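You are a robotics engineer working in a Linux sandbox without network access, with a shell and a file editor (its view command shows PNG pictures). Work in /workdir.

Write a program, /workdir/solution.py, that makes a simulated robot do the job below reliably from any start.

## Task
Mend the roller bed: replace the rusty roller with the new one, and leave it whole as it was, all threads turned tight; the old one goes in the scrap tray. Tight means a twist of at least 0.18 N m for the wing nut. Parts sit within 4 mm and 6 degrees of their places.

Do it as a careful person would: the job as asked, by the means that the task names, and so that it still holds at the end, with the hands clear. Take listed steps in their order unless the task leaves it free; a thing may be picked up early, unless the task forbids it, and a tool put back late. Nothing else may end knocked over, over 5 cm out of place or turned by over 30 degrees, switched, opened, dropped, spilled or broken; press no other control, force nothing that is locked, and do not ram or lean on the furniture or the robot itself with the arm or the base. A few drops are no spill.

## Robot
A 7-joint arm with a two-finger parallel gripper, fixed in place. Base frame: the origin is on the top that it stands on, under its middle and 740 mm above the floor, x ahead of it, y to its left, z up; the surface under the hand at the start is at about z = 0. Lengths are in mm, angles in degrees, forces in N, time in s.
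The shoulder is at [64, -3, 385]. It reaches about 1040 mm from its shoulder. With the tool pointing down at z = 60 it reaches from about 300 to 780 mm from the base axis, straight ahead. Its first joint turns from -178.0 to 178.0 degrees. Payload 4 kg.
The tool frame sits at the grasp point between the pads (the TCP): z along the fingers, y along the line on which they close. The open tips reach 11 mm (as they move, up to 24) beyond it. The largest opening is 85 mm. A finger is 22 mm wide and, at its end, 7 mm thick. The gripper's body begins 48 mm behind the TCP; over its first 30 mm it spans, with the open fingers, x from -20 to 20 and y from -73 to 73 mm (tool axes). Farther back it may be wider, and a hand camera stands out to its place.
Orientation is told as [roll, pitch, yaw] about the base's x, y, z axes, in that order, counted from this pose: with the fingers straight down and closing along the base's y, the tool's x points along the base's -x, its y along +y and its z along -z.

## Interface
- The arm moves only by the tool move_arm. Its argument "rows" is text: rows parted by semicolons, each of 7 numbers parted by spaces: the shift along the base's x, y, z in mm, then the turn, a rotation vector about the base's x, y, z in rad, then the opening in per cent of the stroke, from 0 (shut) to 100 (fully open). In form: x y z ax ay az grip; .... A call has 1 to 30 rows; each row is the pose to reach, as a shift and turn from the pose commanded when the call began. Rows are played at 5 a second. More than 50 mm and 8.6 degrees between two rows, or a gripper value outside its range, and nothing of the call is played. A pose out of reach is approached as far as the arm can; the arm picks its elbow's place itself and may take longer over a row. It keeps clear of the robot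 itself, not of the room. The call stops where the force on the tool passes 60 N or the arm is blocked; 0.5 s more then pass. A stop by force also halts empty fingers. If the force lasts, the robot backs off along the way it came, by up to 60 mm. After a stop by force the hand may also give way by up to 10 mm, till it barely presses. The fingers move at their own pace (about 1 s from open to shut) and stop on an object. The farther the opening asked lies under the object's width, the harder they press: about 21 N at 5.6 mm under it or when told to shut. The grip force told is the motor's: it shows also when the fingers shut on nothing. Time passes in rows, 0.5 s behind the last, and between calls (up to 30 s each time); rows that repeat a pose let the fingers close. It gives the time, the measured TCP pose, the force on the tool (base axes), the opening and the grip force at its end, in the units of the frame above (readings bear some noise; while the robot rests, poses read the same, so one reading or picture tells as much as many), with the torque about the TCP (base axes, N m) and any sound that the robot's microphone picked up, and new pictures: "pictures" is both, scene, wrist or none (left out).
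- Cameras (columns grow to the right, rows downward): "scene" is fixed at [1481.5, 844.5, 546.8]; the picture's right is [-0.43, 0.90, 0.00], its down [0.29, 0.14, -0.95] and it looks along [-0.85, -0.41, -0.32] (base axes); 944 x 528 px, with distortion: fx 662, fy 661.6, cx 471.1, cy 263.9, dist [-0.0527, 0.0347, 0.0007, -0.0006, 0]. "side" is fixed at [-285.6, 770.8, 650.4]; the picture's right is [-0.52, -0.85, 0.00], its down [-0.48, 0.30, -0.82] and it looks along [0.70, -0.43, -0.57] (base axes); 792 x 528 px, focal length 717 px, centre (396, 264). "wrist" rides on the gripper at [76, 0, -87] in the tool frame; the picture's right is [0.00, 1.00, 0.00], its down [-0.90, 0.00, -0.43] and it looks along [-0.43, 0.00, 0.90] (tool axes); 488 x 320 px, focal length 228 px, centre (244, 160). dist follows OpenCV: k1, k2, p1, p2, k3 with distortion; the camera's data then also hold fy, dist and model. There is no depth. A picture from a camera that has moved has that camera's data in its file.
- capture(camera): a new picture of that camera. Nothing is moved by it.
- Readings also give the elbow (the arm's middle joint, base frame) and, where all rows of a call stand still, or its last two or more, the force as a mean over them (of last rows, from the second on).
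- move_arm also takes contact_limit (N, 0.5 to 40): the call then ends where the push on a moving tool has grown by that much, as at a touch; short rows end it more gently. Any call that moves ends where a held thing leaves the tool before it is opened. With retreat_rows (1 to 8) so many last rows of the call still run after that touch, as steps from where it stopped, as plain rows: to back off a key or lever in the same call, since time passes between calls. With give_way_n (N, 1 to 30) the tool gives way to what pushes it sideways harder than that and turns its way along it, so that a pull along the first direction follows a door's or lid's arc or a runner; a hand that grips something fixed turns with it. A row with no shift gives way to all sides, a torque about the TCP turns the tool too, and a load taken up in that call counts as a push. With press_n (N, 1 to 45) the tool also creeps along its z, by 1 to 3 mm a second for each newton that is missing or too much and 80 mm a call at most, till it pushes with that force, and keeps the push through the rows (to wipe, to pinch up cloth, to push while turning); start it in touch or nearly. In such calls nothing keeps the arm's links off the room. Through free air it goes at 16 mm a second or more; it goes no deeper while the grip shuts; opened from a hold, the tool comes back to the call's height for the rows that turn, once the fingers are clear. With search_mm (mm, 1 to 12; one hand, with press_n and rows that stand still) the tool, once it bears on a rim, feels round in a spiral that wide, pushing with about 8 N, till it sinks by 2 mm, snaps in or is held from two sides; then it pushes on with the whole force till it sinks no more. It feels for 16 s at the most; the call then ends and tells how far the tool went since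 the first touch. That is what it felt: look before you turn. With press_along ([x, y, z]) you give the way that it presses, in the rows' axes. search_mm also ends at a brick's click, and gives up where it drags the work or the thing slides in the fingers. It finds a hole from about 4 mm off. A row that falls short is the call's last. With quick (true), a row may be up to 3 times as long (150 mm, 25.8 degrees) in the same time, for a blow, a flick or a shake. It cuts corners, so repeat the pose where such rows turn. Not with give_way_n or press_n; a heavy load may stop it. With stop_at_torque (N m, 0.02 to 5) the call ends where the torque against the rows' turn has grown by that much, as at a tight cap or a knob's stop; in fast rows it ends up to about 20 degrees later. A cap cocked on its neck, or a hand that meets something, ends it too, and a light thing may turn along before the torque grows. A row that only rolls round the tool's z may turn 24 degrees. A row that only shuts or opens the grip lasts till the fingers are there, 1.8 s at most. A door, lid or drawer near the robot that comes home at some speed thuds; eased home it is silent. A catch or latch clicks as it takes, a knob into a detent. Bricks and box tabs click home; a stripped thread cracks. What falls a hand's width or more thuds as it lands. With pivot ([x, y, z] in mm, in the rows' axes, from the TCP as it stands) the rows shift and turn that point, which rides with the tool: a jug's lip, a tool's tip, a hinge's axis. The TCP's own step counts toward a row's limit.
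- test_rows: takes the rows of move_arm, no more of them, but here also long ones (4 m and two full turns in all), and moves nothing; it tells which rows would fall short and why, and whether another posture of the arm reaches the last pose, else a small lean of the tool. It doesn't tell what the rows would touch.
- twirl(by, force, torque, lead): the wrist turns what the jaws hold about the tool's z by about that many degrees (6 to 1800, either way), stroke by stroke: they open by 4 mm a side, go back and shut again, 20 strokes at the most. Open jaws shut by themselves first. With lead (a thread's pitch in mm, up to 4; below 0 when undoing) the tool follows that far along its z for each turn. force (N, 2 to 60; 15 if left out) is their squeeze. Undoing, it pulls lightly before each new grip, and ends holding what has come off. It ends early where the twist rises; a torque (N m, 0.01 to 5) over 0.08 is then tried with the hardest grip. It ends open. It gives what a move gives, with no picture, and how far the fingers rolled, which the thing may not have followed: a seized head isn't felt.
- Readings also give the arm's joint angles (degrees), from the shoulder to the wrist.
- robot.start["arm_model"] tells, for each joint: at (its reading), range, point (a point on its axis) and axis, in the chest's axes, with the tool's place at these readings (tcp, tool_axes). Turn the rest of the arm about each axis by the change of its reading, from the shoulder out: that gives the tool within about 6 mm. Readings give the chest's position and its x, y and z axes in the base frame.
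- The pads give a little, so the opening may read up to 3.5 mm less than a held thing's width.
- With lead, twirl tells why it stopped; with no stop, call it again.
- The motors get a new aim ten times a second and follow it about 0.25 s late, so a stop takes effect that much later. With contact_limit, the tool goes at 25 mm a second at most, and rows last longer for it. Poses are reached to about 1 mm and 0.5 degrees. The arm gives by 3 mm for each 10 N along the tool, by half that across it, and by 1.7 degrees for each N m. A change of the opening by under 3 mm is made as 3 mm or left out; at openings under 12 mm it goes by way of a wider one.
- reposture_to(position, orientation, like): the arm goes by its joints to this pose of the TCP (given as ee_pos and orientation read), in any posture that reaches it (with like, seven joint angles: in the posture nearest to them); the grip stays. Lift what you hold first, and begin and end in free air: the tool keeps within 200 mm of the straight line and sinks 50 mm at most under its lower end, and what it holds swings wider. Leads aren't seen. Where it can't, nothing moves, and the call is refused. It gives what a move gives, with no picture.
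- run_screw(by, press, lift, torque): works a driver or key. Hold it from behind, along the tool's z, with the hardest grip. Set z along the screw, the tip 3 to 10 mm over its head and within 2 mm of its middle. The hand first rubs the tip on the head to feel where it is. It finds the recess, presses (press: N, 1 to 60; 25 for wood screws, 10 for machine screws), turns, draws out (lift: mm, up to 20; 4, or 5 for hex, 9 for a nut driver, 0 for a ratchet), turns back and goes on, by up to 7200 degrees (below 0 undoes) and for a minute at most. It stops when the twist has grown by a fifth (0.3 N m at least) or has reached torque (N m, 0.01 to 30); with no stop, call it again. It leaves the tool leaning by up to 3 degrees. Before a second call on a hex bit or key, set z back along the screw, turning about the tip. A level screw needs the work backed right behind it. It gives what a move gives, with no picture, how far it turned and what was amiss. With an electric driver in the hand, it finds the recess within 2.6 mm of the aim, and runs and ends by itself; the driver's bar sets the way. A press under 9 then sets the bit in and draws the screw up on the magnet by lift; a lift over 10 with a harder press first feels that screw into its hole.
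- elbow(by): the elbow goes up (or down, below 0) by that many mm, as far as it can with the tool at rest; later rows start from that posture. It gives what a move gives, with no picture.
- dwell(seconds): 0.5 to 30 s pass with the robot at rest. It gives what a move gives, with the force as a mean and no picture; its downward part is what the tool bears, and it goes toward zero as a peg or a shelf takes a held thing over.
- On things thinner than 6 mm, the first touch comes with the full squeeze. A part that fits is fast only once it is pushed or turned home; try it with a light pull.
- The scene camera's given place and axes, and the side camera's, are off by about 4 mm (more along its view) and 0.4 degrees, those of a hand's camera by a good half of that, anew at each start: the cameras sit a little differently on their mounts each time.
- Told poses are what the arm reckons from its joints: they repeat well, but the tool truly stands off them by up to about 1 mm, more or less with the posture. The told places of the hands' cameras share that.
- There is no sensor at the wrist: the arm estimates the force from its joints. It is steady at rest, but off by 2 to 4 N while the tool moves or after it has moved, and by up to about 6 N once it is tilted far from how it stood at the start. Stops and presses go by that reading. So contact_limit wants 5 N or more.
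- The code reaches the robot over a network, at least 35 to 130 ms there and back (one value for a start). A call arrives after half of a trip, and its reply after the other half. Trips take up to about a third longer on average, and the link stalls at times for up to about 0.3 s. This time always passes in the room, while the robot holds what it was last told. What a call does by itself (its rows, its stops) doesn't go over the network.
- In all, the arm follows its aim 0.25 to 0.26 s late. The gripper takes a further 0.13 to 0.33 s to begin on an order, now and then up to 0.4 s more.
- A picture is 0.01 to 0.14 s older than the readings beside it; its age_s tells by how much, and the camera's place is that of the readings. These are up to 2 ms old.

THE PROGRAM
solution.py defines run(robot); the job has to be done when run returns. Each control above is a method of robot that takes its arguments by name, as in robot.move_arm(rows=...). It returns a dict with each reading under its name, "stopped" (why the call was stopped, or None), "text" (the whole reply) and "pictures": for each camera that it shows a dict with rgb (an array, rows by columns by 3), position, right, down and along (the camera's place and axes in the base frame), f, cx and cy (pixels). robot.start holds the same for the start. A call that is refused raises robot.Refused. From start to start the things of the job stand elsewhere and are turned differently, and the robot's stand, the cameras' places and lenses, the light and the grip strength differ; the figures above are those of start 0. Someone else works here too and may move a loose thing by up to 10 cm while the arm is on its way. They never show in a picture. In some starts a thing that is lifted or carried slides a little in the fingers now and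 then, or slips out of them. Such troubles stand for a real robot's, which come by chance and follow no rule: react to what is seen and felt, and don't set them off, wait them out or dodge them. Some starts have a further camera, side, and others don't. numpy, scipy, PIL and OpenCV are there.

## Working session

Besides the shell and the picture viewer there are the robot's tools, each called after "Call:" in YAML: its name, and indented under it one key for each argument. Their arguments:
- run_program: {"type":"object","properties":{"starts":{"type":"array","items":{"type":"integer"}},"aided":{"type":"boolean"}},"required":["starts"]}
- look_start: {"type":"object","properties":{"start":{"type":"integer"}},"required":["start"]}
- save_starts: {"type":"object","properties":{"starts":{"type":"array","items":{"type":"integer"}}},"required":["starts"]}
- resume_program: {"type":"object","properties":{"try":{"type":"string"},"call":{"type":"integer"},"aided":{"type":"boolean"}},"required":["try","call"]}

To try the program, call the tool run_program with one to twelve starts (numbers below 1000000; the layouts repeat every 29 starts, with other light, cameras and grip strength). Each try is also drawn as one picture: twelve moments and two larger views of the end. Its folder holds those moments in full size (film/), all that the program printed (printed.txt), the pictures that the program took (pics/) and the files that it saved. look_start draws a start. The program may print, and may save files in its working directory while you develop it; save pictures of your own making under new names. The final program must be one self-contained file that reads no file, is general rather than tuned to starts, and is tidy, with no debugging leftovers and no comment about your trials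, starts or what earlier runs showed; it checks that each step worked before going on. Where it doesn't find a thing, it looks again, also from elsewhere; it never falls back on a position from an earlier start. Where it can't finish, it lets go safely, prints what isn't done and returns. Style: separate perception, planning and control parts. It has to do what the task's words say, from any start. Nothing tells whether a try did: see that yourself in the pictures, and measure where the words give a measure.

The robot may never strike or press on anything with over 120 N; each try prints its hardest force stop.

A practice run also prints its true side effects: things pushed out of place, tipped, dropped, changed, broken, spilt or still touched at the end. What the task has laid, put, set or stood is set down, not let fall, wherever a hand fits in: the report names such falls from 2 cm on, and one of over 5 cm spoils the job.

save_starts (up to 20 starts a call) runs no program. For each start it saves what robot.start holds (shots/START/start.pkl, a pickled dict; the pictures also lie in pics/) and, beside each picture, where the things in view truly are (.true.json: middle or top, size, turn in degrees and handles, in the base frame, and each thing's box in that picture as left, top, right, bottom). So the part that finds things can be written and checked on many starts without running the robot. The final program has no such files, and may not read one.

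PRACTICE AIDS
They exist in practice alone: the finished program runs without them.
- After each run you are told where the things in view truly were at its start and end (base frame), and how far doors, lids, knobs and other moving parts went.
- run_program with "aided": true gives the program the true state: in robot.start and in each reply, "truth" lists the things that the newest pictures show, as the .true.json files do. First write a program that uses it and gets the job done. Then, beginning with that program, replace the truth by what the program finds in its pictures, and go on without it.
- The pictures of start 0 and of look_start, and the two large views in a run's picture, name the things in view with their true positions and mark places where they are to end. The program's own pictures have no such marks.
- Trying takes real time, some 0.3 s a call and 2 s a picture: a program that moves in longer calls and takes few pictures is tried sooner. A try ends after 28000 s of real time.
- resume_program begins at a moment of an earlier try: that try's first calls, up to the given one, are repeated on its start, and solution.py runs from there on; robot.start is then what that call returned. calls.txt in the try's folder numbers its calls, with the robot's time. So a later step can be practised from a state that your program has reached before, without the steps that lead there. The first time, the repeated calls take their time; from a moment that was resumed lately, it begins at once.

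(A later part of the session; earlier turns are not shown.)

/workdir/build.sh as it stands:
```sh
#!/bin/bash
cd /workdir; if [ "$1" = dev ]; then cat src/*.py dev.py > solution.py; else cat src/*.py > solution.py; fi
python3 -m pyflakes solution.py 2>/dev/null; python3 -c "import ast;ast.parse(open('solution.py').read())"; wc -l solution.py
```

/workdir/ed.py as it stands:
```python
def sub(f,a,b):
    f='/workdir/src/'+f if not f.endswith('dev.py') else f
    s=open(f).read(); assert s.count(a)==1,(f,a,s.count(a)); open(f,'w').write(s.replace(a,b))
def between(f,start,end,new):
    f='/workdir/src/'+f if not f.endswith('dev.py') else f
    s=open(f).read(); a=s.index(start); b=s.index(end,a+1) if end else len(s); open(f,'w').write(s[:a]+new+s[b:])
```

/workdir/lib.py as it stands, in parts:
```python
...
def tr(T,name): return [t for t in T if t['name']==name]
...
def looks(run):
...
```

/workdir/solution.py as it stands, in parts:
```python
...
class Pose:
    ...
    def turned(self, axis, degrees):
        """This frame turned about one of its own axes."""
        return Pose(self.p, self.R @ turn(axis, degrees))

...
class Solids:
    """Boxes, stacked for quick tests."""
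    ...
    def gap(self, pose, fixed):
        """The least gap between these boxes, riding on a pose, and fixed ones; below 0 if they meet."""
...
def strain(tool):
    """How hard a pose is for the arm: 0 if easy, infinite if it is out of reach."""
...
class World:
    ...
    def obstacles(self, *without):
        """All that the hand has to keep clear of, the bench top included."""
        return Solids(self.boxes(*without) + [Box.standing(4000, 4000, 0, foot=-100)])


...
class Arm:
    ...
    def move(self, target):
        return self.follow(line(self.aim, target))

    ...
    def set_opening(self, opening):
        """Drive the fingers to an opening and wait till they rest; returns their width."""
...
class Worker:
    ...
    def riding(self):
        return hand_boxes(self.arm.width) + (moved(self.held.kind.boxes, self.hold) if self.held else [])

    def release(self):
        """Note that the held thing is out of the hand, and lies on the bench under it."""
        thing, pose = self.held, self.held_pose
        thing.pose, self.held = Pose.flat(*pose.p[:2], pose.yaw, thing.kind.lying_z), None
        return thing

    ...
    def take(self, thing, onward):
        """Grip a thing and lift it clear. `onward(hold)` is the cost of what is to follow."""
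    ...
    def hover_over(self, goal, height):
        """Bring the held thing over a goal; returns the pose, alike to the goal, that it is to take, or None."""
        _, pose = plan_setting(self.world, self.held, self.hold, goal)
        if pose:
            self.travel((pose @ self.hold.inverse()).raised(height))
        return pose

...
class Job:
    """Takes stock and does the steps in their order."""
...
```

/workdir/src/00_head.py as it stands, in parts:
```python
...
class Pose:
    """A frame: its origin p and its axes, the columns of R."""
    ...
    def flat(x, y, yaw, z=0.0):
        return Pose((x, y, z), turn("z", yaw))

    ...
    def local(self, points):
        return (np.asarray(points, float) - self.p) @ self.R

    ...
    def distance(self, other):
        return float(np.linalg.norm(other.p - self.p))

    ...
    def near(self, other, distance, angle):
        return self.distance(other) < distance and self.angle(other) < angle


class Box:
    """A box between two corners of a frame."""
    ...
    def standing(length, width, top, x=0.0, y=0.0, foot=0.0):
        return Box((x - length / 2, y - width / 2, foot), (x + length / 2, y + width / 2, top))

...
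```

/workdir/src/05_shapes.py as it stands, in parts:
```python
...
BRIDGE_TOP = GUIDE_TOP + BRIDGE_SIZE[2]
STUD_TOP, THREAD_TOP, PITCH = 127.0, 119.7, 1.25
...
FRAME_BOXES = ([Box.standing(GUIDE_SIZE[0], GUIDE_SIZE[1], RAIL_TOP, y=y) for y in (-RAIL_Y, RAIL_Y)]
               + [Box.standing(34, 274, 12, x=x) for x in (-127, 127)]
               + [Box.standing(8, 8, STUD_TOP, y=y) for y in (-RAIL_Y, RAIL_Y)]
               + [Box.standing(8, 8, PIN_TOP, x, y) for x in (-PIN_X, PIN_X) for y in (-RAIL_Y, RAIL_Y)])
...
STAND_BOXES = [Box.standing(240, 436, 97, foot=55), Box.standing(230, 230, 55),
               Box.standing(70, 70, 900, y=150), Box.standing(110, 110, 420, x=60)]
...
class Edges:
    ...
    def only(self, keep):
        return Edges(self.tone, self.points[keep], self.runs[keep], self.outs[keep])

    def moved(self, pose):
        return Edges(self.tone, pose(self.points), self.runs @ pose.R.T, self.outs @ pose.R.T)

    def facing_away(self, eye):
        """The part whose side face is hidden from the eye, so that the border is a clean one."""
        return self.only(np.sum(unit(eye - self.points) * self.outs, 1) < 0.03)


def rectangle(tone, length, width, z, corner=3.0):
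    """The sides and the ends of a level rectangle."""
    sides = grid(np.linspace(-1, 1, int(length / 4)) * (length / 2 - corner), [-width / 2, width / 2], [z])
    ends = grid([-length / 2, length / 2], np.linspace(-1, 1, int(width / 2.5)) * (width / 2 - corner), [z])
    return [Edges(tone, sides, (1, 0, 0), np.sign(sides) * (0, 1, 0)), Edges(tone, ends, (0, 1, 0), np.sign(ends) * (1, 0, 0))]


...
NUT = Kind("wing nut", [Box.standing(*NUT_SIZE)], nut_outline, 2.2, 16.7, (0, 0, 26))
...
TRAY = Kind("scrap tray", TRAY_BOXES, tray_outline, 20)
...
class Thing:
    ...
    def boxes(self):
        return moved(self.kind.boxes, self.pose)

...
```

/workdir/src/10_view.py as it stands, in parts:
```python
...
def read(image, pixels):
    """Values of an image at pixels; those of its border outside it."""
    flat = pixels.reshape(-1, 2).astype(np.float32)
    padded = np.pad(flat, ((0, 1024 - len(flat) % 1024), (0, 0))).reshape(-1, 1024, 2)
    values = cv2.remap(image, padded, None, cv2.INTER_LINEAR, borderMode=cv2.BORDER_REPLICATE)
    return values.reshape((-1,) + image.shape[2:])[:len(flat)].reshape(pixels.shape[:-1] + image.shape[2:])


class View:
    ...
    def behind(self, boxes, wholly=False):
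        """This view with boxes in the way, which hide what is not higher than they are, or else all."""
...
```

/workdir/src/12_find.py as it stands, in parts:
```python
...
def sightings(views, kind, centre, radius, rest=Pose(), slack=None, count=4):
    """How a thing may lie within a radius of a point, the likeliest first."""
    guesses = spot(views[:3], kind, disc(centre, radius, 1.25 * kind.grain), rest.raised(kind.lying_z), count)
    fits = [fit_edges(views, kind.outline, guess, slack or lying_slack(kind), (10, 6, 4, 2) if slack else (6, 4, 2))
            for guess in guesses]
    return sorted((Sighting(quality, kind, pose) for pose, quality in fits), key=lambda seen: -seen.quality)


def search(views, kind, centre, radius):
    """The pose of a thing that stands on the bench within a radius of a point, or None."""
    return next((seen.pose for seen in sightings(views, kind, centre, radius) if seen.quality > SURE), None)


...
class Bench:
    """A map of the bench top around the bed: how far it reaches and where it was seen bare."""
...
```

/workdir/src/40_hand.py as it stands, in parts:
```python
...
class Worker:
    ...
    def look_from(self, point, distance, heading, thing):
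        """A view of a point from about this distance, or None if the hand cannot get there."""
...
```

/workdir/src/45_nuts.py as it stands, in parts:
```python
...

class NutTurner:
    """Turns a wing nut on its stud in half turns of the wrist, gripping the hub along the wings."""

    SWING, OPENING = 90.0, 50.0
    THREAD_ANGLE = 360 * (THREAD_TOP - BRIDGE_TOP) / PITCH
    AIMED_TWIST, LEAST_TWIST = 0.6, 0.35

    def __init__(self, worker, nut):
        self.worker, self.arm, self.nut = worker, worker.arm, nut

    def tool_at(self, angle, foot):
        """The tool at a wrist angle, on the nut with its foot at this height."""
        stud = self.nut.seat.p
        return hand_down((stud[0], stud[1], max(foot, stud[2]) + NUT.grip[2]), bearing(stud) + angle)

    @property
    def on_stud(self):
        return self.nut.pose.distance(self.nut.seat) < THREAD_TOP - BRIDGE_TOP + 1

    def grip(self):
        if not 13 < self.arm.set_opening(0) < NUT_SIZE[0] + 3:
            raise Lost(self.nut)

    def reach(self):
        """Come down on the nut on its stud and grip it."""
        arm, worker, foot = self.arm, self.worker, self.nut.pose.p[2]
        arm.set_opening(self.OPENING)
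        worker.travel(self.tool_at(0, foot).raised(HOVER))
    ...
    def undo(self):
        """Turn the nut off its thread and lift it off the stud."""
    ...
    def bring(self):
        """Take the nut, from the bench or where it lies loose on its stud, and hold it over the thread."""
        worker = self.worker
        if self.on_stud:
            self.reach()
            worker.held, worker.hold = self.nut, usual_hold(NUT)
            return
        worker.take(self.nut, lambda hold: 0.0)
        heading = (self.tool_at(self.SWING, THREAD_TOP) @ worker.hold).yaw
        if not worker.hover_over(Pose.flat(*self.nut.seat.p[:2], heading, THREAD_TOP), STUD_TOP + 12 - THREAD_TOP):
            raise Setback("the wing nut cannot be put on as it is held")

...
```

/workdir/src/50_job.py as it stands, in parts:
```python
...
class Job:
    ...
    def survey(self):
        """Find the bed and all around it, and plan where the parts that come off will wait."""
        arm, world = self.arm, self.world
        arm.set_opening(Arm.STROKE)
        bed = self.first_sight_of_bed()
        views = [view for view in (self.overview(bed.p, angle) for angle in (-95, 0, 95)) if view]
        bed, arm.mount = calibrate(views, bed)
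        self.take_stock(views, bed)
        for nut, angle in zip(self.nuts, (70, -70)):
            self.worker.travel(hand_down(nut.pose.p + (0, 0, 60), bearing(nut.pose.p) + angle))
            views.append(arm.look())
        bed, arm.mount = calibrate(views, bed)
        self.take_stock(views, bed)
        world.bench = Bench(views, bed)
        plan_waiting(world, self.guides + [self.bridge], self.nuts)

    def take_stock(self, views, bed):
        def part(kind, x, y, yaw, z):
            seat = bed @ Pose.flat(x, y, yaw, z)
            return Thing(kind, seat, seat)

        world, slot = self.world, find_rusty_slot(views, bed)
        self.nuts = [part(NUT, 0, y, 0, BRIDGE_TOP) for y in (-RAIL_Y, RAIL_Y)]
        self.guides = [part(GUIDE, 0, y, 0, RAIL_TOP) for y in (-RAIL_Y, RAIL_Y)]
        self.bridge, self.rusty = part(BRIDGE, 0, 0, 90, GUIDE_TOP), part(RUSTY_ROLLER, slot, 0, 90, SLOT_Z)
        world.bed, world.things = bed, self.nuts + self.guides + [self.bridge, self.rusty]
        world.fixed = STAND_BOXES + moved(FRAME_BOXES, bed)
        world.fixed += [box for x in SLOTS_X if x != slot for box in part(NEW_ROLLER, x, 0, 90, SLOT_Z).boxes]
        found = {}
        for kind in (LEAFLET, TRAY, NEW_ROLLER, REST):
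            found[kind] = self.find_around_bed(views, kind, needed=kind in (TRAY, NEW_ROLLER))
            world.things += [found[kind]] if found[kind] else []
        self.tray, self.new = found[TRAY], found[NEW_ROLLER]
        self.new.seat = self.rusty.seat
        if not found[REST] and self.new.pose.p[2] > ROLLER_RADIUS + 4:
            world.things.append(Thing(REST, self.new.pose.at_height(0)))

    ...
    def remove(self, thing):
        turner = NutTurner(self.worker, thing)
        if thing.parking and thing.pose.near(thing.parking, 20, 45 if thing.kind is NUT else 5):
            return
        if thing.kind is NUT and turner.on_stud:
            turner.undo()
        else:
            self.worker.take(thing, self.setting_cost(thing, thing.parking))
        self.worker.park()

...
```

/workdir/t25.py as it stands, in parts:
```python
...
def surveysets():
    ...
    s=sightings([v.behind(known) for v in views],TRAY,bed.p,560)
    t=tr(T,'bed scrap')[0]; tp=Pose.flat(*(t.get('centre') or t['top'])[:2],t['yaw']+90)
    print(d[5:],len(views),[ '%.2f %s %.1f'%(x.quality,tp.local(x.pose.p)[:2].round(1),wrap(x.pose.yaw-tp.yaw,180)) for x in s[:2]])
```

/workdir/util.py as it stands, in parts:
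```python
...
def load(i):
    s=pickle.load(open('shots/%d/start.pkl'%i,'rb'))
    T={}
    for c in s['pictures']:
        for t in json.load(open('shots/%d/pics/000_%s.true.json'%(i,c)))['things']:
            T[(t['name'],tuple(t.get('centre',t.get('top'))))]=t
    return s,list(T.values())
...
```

View /workdir/v/a.png

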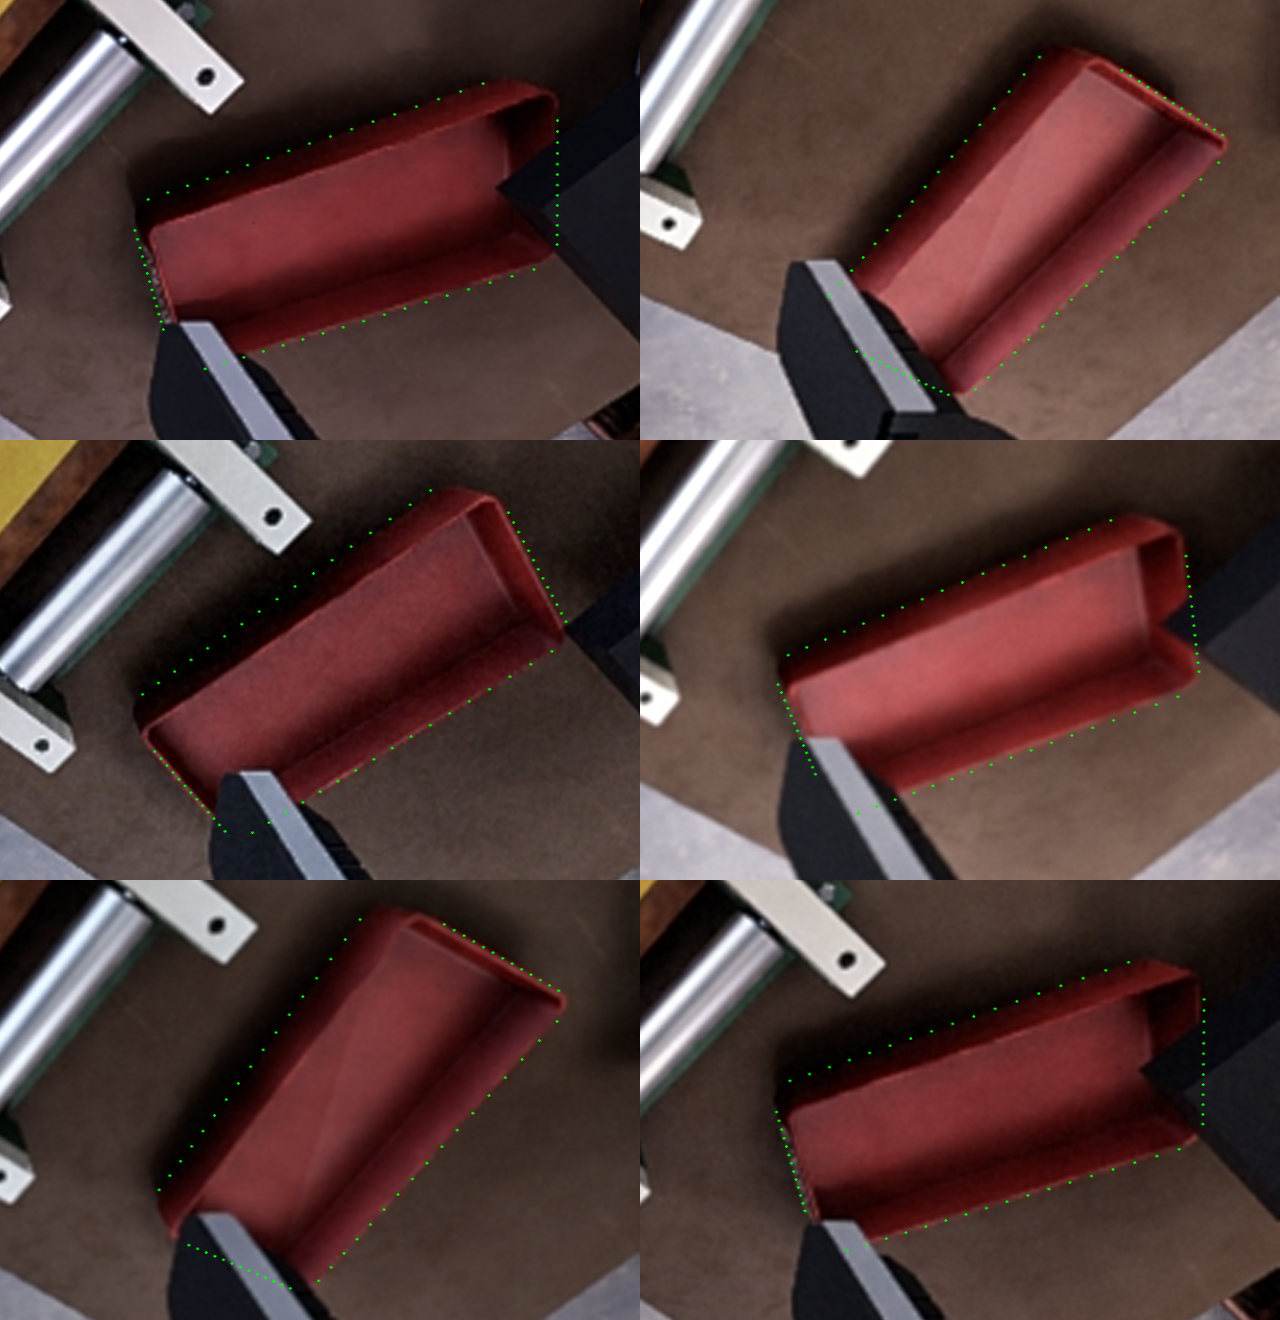

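```bash
cd /workdir; cat > t26.py <<'E'
from t25 import *
import dataclasses
S=list(surveysets())
for taper in (0,3,5,7):
    def out(eye):
        rims,feet=(rectangle("red",260-2*t,130-2*t,z,corner=15) for t,z in ((0,40),(taper,0)))
        G=[]
        for rim,foot in zip(rims,feet):
            for way in (-1,1):
                r=rim.only(way*rim.outs.sum(1)>0).facing_away(eye)
                G.append(r if len(r.points) else foot.only(way*foot.outs.sum(1)>0))
        return G
    K=dataclasses.replace(TRAY,outline=out); R=[]
    for d,st,bed,views,T in S:
        known=STAND_BOXES+moved(FRAME_BOXES+[Box.standing(300,214,82)],bed)
        t=tr(T,'bed scrap')[0]; tp=Pose.flat(*(t.get('centre') or t['top'])[:2],t['yaw']+90)
        s=sightings([v.behind(known) for v in views],K,bed.p,560)
        alt=[x.quality for x in s if x.pose.distance(tp)>10]
        R.append((st,s[0].quality,*tp.local(s[0].pose.p)[:2],max(alt+[0])))
    R=np.array(R); print(taper,'q',np.sort(R[:,1])[:6].round(2),R[:,1].mean().round(3),'err',np.sort(np.abs(R[:,2]))[-4:].round(1),np.sort(np.abs(R[:,3]))[-4:].round(1),'margin',np.sort(R[:,1]-R[:,4])[:5].round(2))
E
python3 t26.py
```

```text
0 q [0.5  0.51 0.55 0.56 0.59 0.61] 0.71 err [ 3.7  4.9 15.2 42.4] [1.7 1.8 2.1 2.2] margin [0.   0.   0.02 0.06 0.15]
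3 q [0.48 0.56 0.59 0.6  0.63 0.66] 0.748 err [ 2.3 12.  42.4 90.4] [1.9 2.4 2.4 2.8] margin [0.   0.   0.   0.13 0.16]
5 q [0.47 0.5  0.51 0.51 0.54 0.55] 0.689 err [ 3.5 10.  42.2 90.4] [3.2 3.8 3.9 4.6] margin [0.   0.   0.   0.08 0.13]
7 q [0.29 0.41 0.47 0.49 0.5  0.51] 0.619 err [  4.2  42.1  66.8 501. ] [  5.    5.6  60.4 509.4] margin [0.   0.   0.   0.07 0.08]
```

```bash
cd /workdir; python3 - <<'E'
from ed import *
sub('50_job.py','''        self.take_stock(views, bed)
        world.bench = Bench(views, bed)
''','''        self.take_stock(views, bed)
        self.look_over_tray(views)
        world.bench = Bench(views, bed)
''')
sub('50_job.py','''    def take_stock(self, views, bed):
''','''    def look_over_tray(self, views):
        """From the side the tray shows only its far rims, and those may be hidden; from above it shows both ends."""
        tray, known = self.tray, self.world.boxes(self.tray)
        above = self.worker.look_from(tray.pose.p, 290, tray.pose.yaw + 90, tray)
        if above:
            tray.pose = search([above] + [view.behind(known) for view in views], TRAY, tray.pose.p, 150) or tray.pose

    def take_stock(self, views, bed):
''')
sub('50_job.py','''        turner = NutTurner(self.worker, thing)
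        if thing.parking and thing.pose.near(thing.parking, 20, 45 if thing.kind is NUT else 5):
            return
        if thing.kind is NUT and turner.on_stud:
            turner.undo()
''','''        if thing.parking and thing.pose.near(thing.parking, 20, 45 if thing.kind is NUT else 5):
            return
        if thing.kind is NUT and on_stud(thing):
            NutTurner(self.worker, thing).undo()
''')
sub('45_nuts.py','''    @property
    def on_stud(self):
        return self.nut.pose.distance(self.nut.seat) < THREAD_TOP - BRIDGE_TOP + 1

''','')
sub('45_nuts.py','''class NutTurner:''','''def on_stud(nut):
    return nut.pose.distance(nut.seat) < THREAD_TOP - BRIDGE_TOP + 1


class NutTurner:''')
sub('45_nuts.py','if self.on_stud:','if on_stud(self.nut):')
E
cat > t27.py <<'E'
import glob,re,pickle,numpy as np,sys
def wrap(d,p): return (d+p/2)%p-p/2
for d in sorted(glob.glob('runs/%s_start*'%sys.argv[1])):
    try: L=pickle.load(open(d+'/looks.pkl','rb')); log=open(d+'/log.txt').read()
    except: continue
    T=[t for l in L[:9] for t in (l['truth'] or [])]
    out=[]
    for name,tn in (('scrap tray','bed scrap'),('new roller','new roller'),('leaflet','leaflet'),('roller rest','new roller')):
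        m=re.search(r'    %s \[(.*?)\]\[(.*?)\]'%name,log); t=[t for t in T if t['name']==tn]
        if not m or not t: out.append('%s -'%name[-6:]); continue
        p,o=[np.array(x.split(),float) for x in m.groups()]; t=t[0]; c=np.array(t.get('centre') or t['top'])
        if name=='leaflet': p[:2]+=95*np.array([-np.sin(np.radians(o[2])),np.cos(np.radians(o[2]))])
        out.append('%s %.0f %.0f'%(name[-6:],np.linalg.norm((p-c)[:2]),wrap(o[2]-t['yaw'],90)))
    print(d[5:],' | '.join(out))
E
python3 t27.py '0[23][0-9]' | awk '{print}' | sort -u -t_ -k2,2 | head -50
```

```text
026_start0 p tray 0 -0 | roller 0 -0 | eaflet 1 0 | r rest 1 0
021_start0 p tray 1 0 | roller 1 0 | eaflet 2 0 | r rest 1 0
026_start1 p tray 1 -0 | roller 2 0 | eaflet 2 0 | r rest 2 1
025_start1 p tray 1 0 | roller 0 0 | eaflet 2 0 | r rest 2 0
026_start10 p tray - | roller - | eaflet - | r rest -
028_start10 p tray 1 -0 | roller 1 0 | eaflet 2 0 | r rest 2 0
028_start11 p tray 0 -1 | roller 1 0 | eaflet 1 -0 | r rest 1 -0
028_start12 p tray 1 0 | roller 0 1 | eaflet 0 0 | r rest 89 -15
028_start13 p tray 1 -0 | roller 1 -0 | eaflet 1 -0 | r rest 1 0
028_start14 p tray 2 0 | roller 2 0 | eaflet 0 -0 | r rest 1 0
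028_start15 p tray 1 -0 | roller 2 -0 | eaflet 1 0 | r rest 219 -22
029_start16 p tray 2 -0 | roller 2 -0 | eaflet 2 0 | r rest 2 0
029_start17 p tray 3 -0 | roller 2 0 | eaflet 3 -0 | r rest 2 -1
029_start18 p tray 1 0 | roller 3 -0 | eaflet 0 -0 | r rest 3 -0
032_start19 p tray 1 0 | roller 1 0 | eaflet 0 0 | r rest 1 1
031_start19 p tray 2 0 | roller 1 0 | eaflet 0 0 | r rest 0 0
030_start19 p tray 2 0 | roller 2 0 | eaflet 0 0 | r rest 0 0
021_start2 p tray 3 0 | roller 3 -0 | eaflet 2 0 | r rest 3 -0
030_start20 p tray 0 0 | roller 2 -0 | eaflet 2 -1 | r rest 74 -10
030_start21 p tray 2 1 | roller 0 -1 | eaflet 1 -0 | r rest 77 -7
031_start22 p tray 0 -0 | roller 1 0 | eaflet 2 0 | r rest 3 0
031_start23 p tray 2 0 | roller 1 0 | eaflet 0 -1 | r rest 88 -6
032_start24 p tray 0 -0 | roller 2 -0 | eaflet 1 0 | r rest 80 11
032_start25 p tray 2 0 | roller 1 0 | eaflet 1 -0 | r rest 2 0
033_start26 p tray 2 -0 | roller 2 0 | eaflet 0 -0 | r rest 276 -23
033_start27 p tray 2 0 | roller 1 -0 | eaflet 2 1 | r rest 67 -3
033_start28 p tray 2 -0 | roller 1 -0 | eaflet 1 0 | r rest 1 -0
025_start3 p tray 1 -0 | roller 1 1 | eaflet 2 -0 | r rest 3 -2
033_start31 p tray 2 0 | roller 3 0 | eaflet 2 0 | r rest 2 1
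033_start32 p tray 2 -0 | roller 1 1 | eaflet 1 -0 | r rest 2 -0
033_start33 p tray 29 0 | roller 0 0 | eaflet 0 -0 | r rest 1 0
025_start4 p tray 5 0 | roller 1 0 | eaflet 1 -0 | r rest 1 0
021_start5 p tray 1 -0 | roller 1 0 | eaflet 1 0 | r rest 1 0
024_start5 p tray 1 -1 | roller 2 0 | eaflet 1 0 | r rest 2 0
025_start6 p tray 0 0 | roller 1 0 | eaflet 0 0 | r rest 1 0
026_start6 p tray 0 0 | roller 1 0 | eaflet 1 0 | r rest 1 0
025_start7 p tray 1 0 | roller 1 0 | eaflet 0 -0 | r rest 1 0
028_start7 p tray 1 0 | roller 1 0 | eaflet 1 -0 | r rest 1 0
026_start7 p tray 1 0 | roller 1 0 | eaflet 1 -0 | r rest 1 1
028_start8 p tray 1 1 | roller 0 0 | eaflet 2 0 | r rest 279 3
026_start8 p tray 2 0 | roller 1 -0 | eaflet 0 -0 | r rest 285 2
024_start9 p tray 1 -0 | roller 0 -0 | eaflet 2 0 | r rest 222 16
021_start9 p tray 2 -0 | roller 0 -0 | eaflet 1 0 | r rest 222 16
```

```bash
cd /workdir; cat > dev_toss.py <<'E'

# ---- toss a part again and again (development) ----
_R = np.random.default_rng(); _steps = Job.steps
def _steps2(self):
    S = _steps(self); th = S[LAST][1]; place = th.parking
    def toss(th):
        w, arm = self.worker, self.arm
        w.take(th, lambda hold: 0.0)
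        w.hover_over(place, _R.uniform(60, 110))
        for _ in range(20):
            t = arm.aim.turned('x' if th.kind is not NUT else _R.choice(['x', 'y']), _R.choice([-LEAN, LEAN]))
            if strain(t) < np.inf and Solids(w.riding()).gap(t, self.world.obstacles(th)) > 15: up = arm.aim; arm.move(t); break
        else: up = arm.aim
        arm.set_opening(arm.width + 16); arm.move(up)
        w.release(); th.lost = True; _S['ev'].append('TOSS')
    return S[:LAST + 1] + [('toss', th, toss)] * TIMES + [('end', th, lambda n: None)]
Job.steps = _steps2
E
cat > toss.sh <<'E'
#!/bin/bash
# usage: toss.sh last_step times lean
./build.sh dev >/dev/null; echo "LAST, TIMES, LEAN = $1, $2, $3" >> solution.py; cat dev_toss.py >> solution.py
E
chmod +x toss.sh; ./toss.sh 0 7 28
```

```text
(no output)
```

Call:
run_program:
  starts: [33,34,35]
  aided: true

```text
start 33: the program ran to its end; ended at 471 s after 175 calls; force stops 0; side effects: none; picture: runs/034_start33/film.png
truly, at the start (base frame, mm): roller middle [546.0, 380.0, 47.0], turned 180.0 degrees; roller middle [482.0, 380.0, 47.0], turned 180.0 degrees; new roller middle [683.0, 360.0, 27.0], turned 180.0 degrees; roller middle [354.0, 380.0, 47.0], turned 180.0 degrees; side guide middle [450.0, 475.0, 68.0], turned -180.0 degrees; side guide middle [450.0, 285.0, 68.0], turned -180.0 degrees; gauge bridge middle [450.0, 380.0, 97.0], turned -180.0 degrees; wing nut middle [450.0, 475.0, 123.0], turned -180.0 degrees; wing nut middle [450.0, 285.0, 123.0], turned -180.0 degrees; rusty roller middle [418.0, 380.0, 47.0], turned 180.0 degrees; bed scrap top [130.0, 292.0, 4.0], turned 151.0 degrees; leaflet middle [533.0, 64.0, 133.0], turned -177.0 degrees
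truly, at the end (base frame, mm): roller middle [546.0, 380.0, 47.0], turned 180.0 degrees; roller middle [482.0, 380.0, 47.0], turned 180.0 degrees; new roller middle [683.0, 360.0, 27.0], turned 180.0 degrees; roller middle [354.0, 380.0, 47.0], turned 180.0 degrees; side guide middle [450.0, 475.0, 68.0], turned 180.0 degrees; side guide middle [450.0, 285.0, 68.0], turned 180.0 degrees; gauge bridge middle [450.0, 380.0, 97.0], turned 180.0 degrees; wing nut middle [450.0, 475.0, 123.0], turned -180.0 degrees; wing nut middle [725.0, 205.0, 11.0], turned -7.0 degrees; rusty roller middle [418.0, 380.0, 47.0], turned 180.0 degrees; bed scrap top [130.0, 292.0, 4.0], turned 151.0 degrees
Stopped: the hand cannot get at the wing nut. Not done: toss; toss; toss; toss; toss; toss; end.
TOSS; locate wing nut #123; stand_up wing nut #173; draw_free wing nut #173; back #173 calls 176 t 471.3

start 34: the program ran to its end; ended at 637 s after 314 calls; force stops 0; side effects: none; picture: runs/034_start34/film.png
truly, at the start (base frame, mm): roller middle [271.0, 371.0, 47.0], turned 45.0 degrees; roller middle [317.0, 416.0, 47.0], turned 45.0 degrees; new roller middle [161.0, 288.0, 27.0], turned 45.0 degrees; roller middle [407.0, 506.0, 47.0], turned 45.0 degrees; side guide middle [407.0, 371.0, 68.0], turned 45.0 degrees; side guide middle [272.0, 506.0, 68.0], turned 45.0 degrees; gauge bridge middle [339.0, 438.0, 97.0], turned 45.0 degrees; wing nut middle [407.0, 371.0, 123.0], turned 45.0 degrees; wing nut middle [272.0, 506.0, 123.0], turned 45.0 degrees; rusty roller middle [362.0, 461.0, 47.0], turned 45.0 degrees; bed scrap top [498.0, 649.0, 4.0], turned 44.0 degrees; leaflet middle [142.0, 677.0, 133.0], turned 52.0 degrees
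truly, at the end (base frame, mm): roller middle [271.0, 371.0, 47.0], turned 45.0 degrees; roller middle [317.0, 416.0, 47.0], turned 45.0 degrees; new roller middle [161.0, 288.0, 27.0], turned 45.0 degrees; roller middle [407.0, 506.0, 47.0], turned 45.0 degrees; side guide middle [407.0, 371.0, 68.0], turned 45.0 degrees; side guide middle [272.0, 506.0, 68.0], turned 45.0 degrees; gauge bridge middle [339.0, 438.0, 97.0], turned 45.0 degrees; wing nut middle [583.0, 452.0, 11.0], turned 81.0 degrees; wing nut middle [272.0, 506.0, 123.0], turned 45.0 degrees; rusty roller middle [362.0, 461.0, 47.0], turned 45.0 degrees; bed scrap top [498.0, 649.0, 4.0], turned 44.0 degrees; scrap tray middle [498.0, 649.0, 20.0], turned 44.0 degrees
Stopped: the hand did not get through. Not done: toss; toss; toss; toss; toss; toss; end.
TOSS; locate wing nut #126; stand_up wing nut #135; locate wing nut #155; stand_up wing nut #164; locate wing nut #186; stand_up wing nut #196; locate wing nut #214; stand_up wing nut #223; locate wing nut #241; stand_up wing nut #250; stand_up wing nut #270; DROP wing nut is  #287 z24; back #287; locate wing nut #289; back #305; back #307; back #309; back #311; back #312 calls 315 t 636.7

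start 35: the program ran to its end; ended at 665 s after 384 calls; force stops 0; side effects: none; picture: runs/034_start35/film.png
truly, at the start (base frame, mm): roller middle [236.0, 335.0, 47.0], turned 45.0 degrees; roller middle [281.0, 380.0, 47.0], turned 45.0 degrees; new roller middle [126.0, 253.0, 27.0], turned 45.0 degrees; roller middle [372.0, 471.0, 47.0], turned 45.0 degrees; side guide middle [371.0, 336.0, 68.0], turned 45.0 degrees; side guide middle [237.0, 470.0, 68.0], turned 45.0 degrees; gauge bridge middle [304.0, 403.0, 97.0], turned 45.0 degrees; wing nut middle [371.0, 336.0, 123.0], turned 45.0 degrees; wing nut middle [237.0, 470.0, 123.0], turned 45.0 degrees; rusty roller middle [327.0, 426.0, 47.0], turned 45.0 degrees; bed scrap top [436.0, 699.0, 4.0], turned 33.0 degrees
truly, at the end (base frame, mm): roller middle [236.0, 335.0, 47.0], turned 45.0 degrees; roller middle [281.0, 380.0, 47.0], turned 45.0 degrees; new roller middle [126.0, 253.0, 27.0], turned 45.0 degrees; roller middle [372.0, 471.0, 47.0], turned 45.0 degrees; side guide middle [371.0, 336.0, 68.0], turned 45.0 degrees; side guide middle [237.0, 470.0, 68.0], turned 45.0 degrees; gauge bridge middle [304.0, 403.0, 97.0], turned 45.0 degrees; wing nut middle [268.0, 173.0, 8.0], turned 129.0 degrees; wing nut middle [237.0, 470.0, 123.0], turned 45.0 degrees; rusty roller middle [327.0, 426.0, 47.0], turned 45.0 degrees; bed scrap top [436.0, 699.0, 4.0], turned 33.0 degrees
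Stopped: the wing nut is not where it should be. Not done: toss; toss; toss; toss; toss; toss; end.
TOSS; locate wing nut #136; stand_up wing nut #150; draw_free wing nut #150; back #166; locate wing nut #168; stand_up wing nut #181; locate wing nut #200; stand_up wing nut #217; stand_up wing nut #237; stand_up wing nut #258; stand_up wing nut #279; stand_up wing nut #300; stand_up wing nut #321; stand_up wing nut #342; stand_up wing nut #363; back #382 calls 385 t 664.9
```

```bash
cd /workdir; for s in 33 34; do echo == $s; awk '/> locate/{f=1} f' runs/034_start$s/log.txt | cut -c1-200 | head -90; done
```

```text
== 33
> locate wing nut #123
  = TOPPLED [144.3  47.6 111.2][ 0.   0.  38.3] ERR [-308.5 -429.6   -4.8] yaw -51.7 tilt 0
> stand_up wing nut #173
  > take wing nut #173
    > draw_free wing nut #173
      ! Trouble('the hand cannot get at the wing nut')
    ! Trouble('the hand cannot get at the wing nut')
  ! Trouble('the hand cannot get at the wing nut')
> back_off  #173
== 34
> locate wing nut #126
  = TOPPLED [503.8 372.1  -0.1][  0.    0.  -75.6] ERR [-1.1  0.6 -0.1] yaw 1.4 tilt 118
> stand_up wing nut #135
  > take wing nut #135
    still_there #139 True q0.97 [504.1 372.4  -0. ][  0.    0.  -75.5] ERR [-0.8  1.  -0. ] yaw 1.5 tilt 118
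    still_there #142 True q0.70 [504.3 372.1  -0.1][  0.    0.  -75.8] ERR [-0.6  0.7 -0.1] yaw 1.2 tilt 118
    inspect #144 False q0.00 [-3.9 -0.5 23.4][ 0.2  0.1 -0.4] ERR [ 0.5  0.7 -0.1] yaw 0.2 tilt 116
    > lift  #144
      inspect #146 False q0.00 [-3.9 -0.5 23.4][ 0.2  0.1 -0.4] ERR [ 0.8  1.3 -0.8] yaw 0.2 tilt 116
  > locate wing nut #155
    = TOPPLED [570.3 495.1  -0.1][  0.    0.  124.2] ERR [-0.7  0.1 -0.1] yaw -0.8 tilt 118
> stand_up wing nut #164
  > take wing nut #164
    still_there #168 True q0.63 [570.  494.8  -0.2][  0.    0.  123.5] ERR [-1.  -0.2 -0.2] yaw -1.5 tilt 118
    still_there #171 True q0.88 [570.2 494.5  -0.3][  0.    0.  124.5] ERR [-0.7 -0.5 -0.3] yaw -0.5 tilt 118
    inspect #173 False q0.00 [-12.7  -0.6  22.3][ 0.2 20.   1. ] ERR [ 0.3 -0.5 -0.3] yaw -1.5 tilt 118
    > lift  #173
      inspect #175 False q0.00 [-12.7  -0.6  22.3][ 0.2 20.   1. ] ERR [ 0.3 -0.8  0.1] yaw -1.5 tilt 118
  > locate wing nut #186
    = TOPPLED [606.3 499.5   0.2][ 0.   0.  76.1] ERR [-0.5  0.9  0.1] yaw 0.1 tilt 118
> stand_up wing nut #196
  > take wing nut #196
    still_there #200 True q0.96 [606.2 499.3   0.1][ 0.   0.  76.9] ERR [-0.7  0.7  0.1] yaw 0.9 tilt 118
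    still_there #203 True q0.76 [606.4 499.4   0. ][ 0.   0.  75.5] ERR [-0.5  0.8  0. ] yaw -0.5 tilt 118
    inspect #205 False q0.00 [-8.5 -0.  23.1][-0.1 10.  -1.4] ERR [ 0.5 -0.2  0. ] yaw -0.5 tilt 118
    > lift  #205
      inspect #207 False q0.00 [-8.5 -0.  23.1][-0.1 10.  -1.4] ERR [ 0.4 -0.2 -0.2] yaw -0.5 tilt 118
  > locate wing nut #214
    = TOPPLED [600.5 499.6   0.2][ 0.   0.  88.4] ERR [-0.6 -0.   0.2] yaw 0.4 tilt 118
> stand_up wing nut #223
  > take wing nut #223
    still_there #227 True q0.90 [600.5 499.7   0.2][ 0.   0.  89.1] ERR [-0.6  0.1  0.2] yaw 1.1 tilt 118
    still_there #230 True q0.66 [600.6 499.9   0.1][ 0.   0.  88.4] ERR [-0.5  0.3  0.1] yaw 0.4 tilt 118
    inspect #232 False q0.00 [-8.  -0.3 23.1][ 0.  10.2 -0.7] ERR [-0.6  0.3  0.1] yaw 0.4 tilt 118
    > lift  #232
      inspect #234 False q0.00 [-8.  -0.3 23.1][ 0.  10.2 -0.7] ERR [ 0.2  1.4 -0. ] yaw 0.5 tilt 118
  > locate wing nut #241
    = TOPPLED [599.8 494.5   0.2][ 0.   0.  78.9] ERR [-0.9  0.9  0.2] yaw 0.9 tilt 90
> stand_up wing nut #250
  > take wing nut #250
    still_there #254 True q0.71 [599.7 494.3   0.1][ 0.   0.  78.4] ERR [-1.   0.8  0.1] yaw 0.4 tilt 90
    still_there #257 True q0.69 [599.6 494.2  -0. ][ 0.   0.  78.3] ERR [-1.1  0.6 -0. ] yaw 0.3 tilt 90
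    inspect #259 False q0.00 [-8.4 -0.4 23.2][ 0.1 10.2  0. ] ERR [-0.1  0.6 -0. ] yaw 0.3 tilt 90
    > lift  #259
      inspect #261 False q0.00 [-8.4 -0.4 23.2][ 0.1 10.2  0. ] ERR [-0.3  0.4 -0.1] yaw 0.3 tilt 90
  > park  #262
    inspect #265 False q0.00 [-8.4 -0.4 23.2][ 0.1 10.2  0. ] ERR [-0.3 -0.2  0.3] yaw 0.4 tilt 90
    inspect #268 False q0.00 [-8.4 -0.4 23.2][ 0.1 10.2  0. ] ERR [-0.3  0.2  0.1] yaw 0.4 tilt 90
    > let_go  #268
> stand_up wing nut #270
  > take wing nut #270
    still_there #274 True q0.71 [586.  479.4   0. ][  0.    0.  123.1] ERR [-1.   0.4  0. ] yaw 0.1 tilt 90
    still_there #277 True q0.57 [586.  479.4   0. ][  0.    0.  123.1] ERR [-1.   0.4  0. ] yaw 0.1 tilt 90
    inspect #279 False q0.00 [-4.2  0.1 23.1][-0.1 -0.1 -0.1] ERR [-0.   1.4  0. ] yaw -0.9 tilt 90
    > lift  #279
      inspect #281 False q0.00 [-4.2  0.1 23.1][-0.1 -0.1 -0.1] ERR [-0.4  1.4  0. ] yaw -0.9 tilt 90
  #287 t592 [586.1 469.1  23.6] F [-0.1, -0.1, -0.3] Tz 0.09 w 3.4 stopped in row 2: the held thing left the tool; the commanded pose is now the measured one 
  ! Lost('the wing nut is not where it should be')
> back_off  #287
> locate wing nut #289
  SHORT #303 [581.2 451.8 109.9][179.7  -0.1  59.8] t: 624.2 | ee_pos: [581.2, 451.8, 109.9] | orientation: [0.3, 0.1, -120.2] | force: [1.1, 0.6, -0.3] | wrist_torque: [-0.05, 0.12, 0.06] | gripper_w
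  =  [582.3 452.    0. ][ 0.   0.  80.9] ERR [-0.7  0.  -0.1] yaw -0.1 tilt 0
> take wing nut #303
  SHORT #305 [581.2 451.8 109.7][179.7  -0.1  59.8] t: 627.4 | ee_pos: [581.2, 451.8, 109.7] | orientation: [0.3, 0.1, -120.2] | force: [1.0, 0.7, -0.1] | wrist_torque: [-0.06, 0.12, 0.06] | gripper_w
  ! Blocked('the hand did not get through')
> back_off  #305
  SHORT #306 [582.  450.1 142.9][179.7  -0.1  59.8] t: 629.3 | ee_pos: [582.0, 450.1, 142.9] | orientation: [0.3, 0.1, -120.2] | force: [0.4, 0.9, -0.6] | wrist_torque: [-0.02, 0.21, 0.03] | gripper_w
SHORT #307 [581.7 448.6 163.6][179.7  -0.1  59.3] t: 630.1 | ee_pos: [581.7, 448.6, 163.6] | orientation: [0.3, 0.1, -120.7] | force: [0.4, 0.5, 0.2] | wrist_torque: [0.08, 0.03, -0.05] | gripper_widt
> back_off  #307
  SHORT #308 [582.4 447.6 180.1][179.7  -0.3  58.8] t: 631.3 | ee_pos: [582.4, 447.6, 180.1] | orientation: [0.3, 0.3, -121.2] | force: [0.9, 0.3, -0.9] | wrist_torque: [0.03, 0.28, -0.04] | gripper_w
SHORT #309 [582.3 446.  194.8][179.9  -0.6  58.4] t: 632.1 | ee_pos: [582.3, 446.0, 194.8] | orientation: [0.1, 0.6, -121.6] | force: [1.4, 0.9, -0.7] | wrist_torque: [-0.14, 0.32, 0.05] | gripper_wid
> back_off  #309
  SHORT #310 [582.  445.2 208.3][179.9  -0.5  58.3] t: 633.2 | ee_pos: [582.0, 445.2, 208.3] | orientation: [0.1, 0.5, -121.7] | force: [0.7, 0.1, -0.7] | wrist_torque: [0.11, 0.16, 0.09] | gripper_wi
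SHORT #311 [582.1 443.9 219.6][179.9  -0.6  57.8] t: 634.0 | ee_pos: [582.1, 443.9, 219.6] | orientation: [0.1, 0.6, -122.2] | force: [0.9, 0.8, -2.0] | wrist_torque: [0.0, 0.2, -0.06] | gripper_width
> back_off  #311
  SHORT #312 [581.7 442.6 230.5][179.9  -0.6  57.8] t: 635.0 | ee_pos: [581.7, 442.6, 230.5] | orientation: [0.1, 0.6, -122.2] | force: [1.1, 0.6, -1.1] | wrist_torque: [0.06, 0.2, -0.14] | gripper_wi
> back_off  #312
  SHORT #313 [581.4 442.  241.2][179.9  -0.6  57.3] t: 636.0 | ee_pos: [581.4, 442.0, 241.2] | orientation: [0.1, 0.6, -122.7] | force: [1.0, 1.1, -1.3] | wrist_torque: [-0.21, 0.21, 0.08] | gripper_w
```

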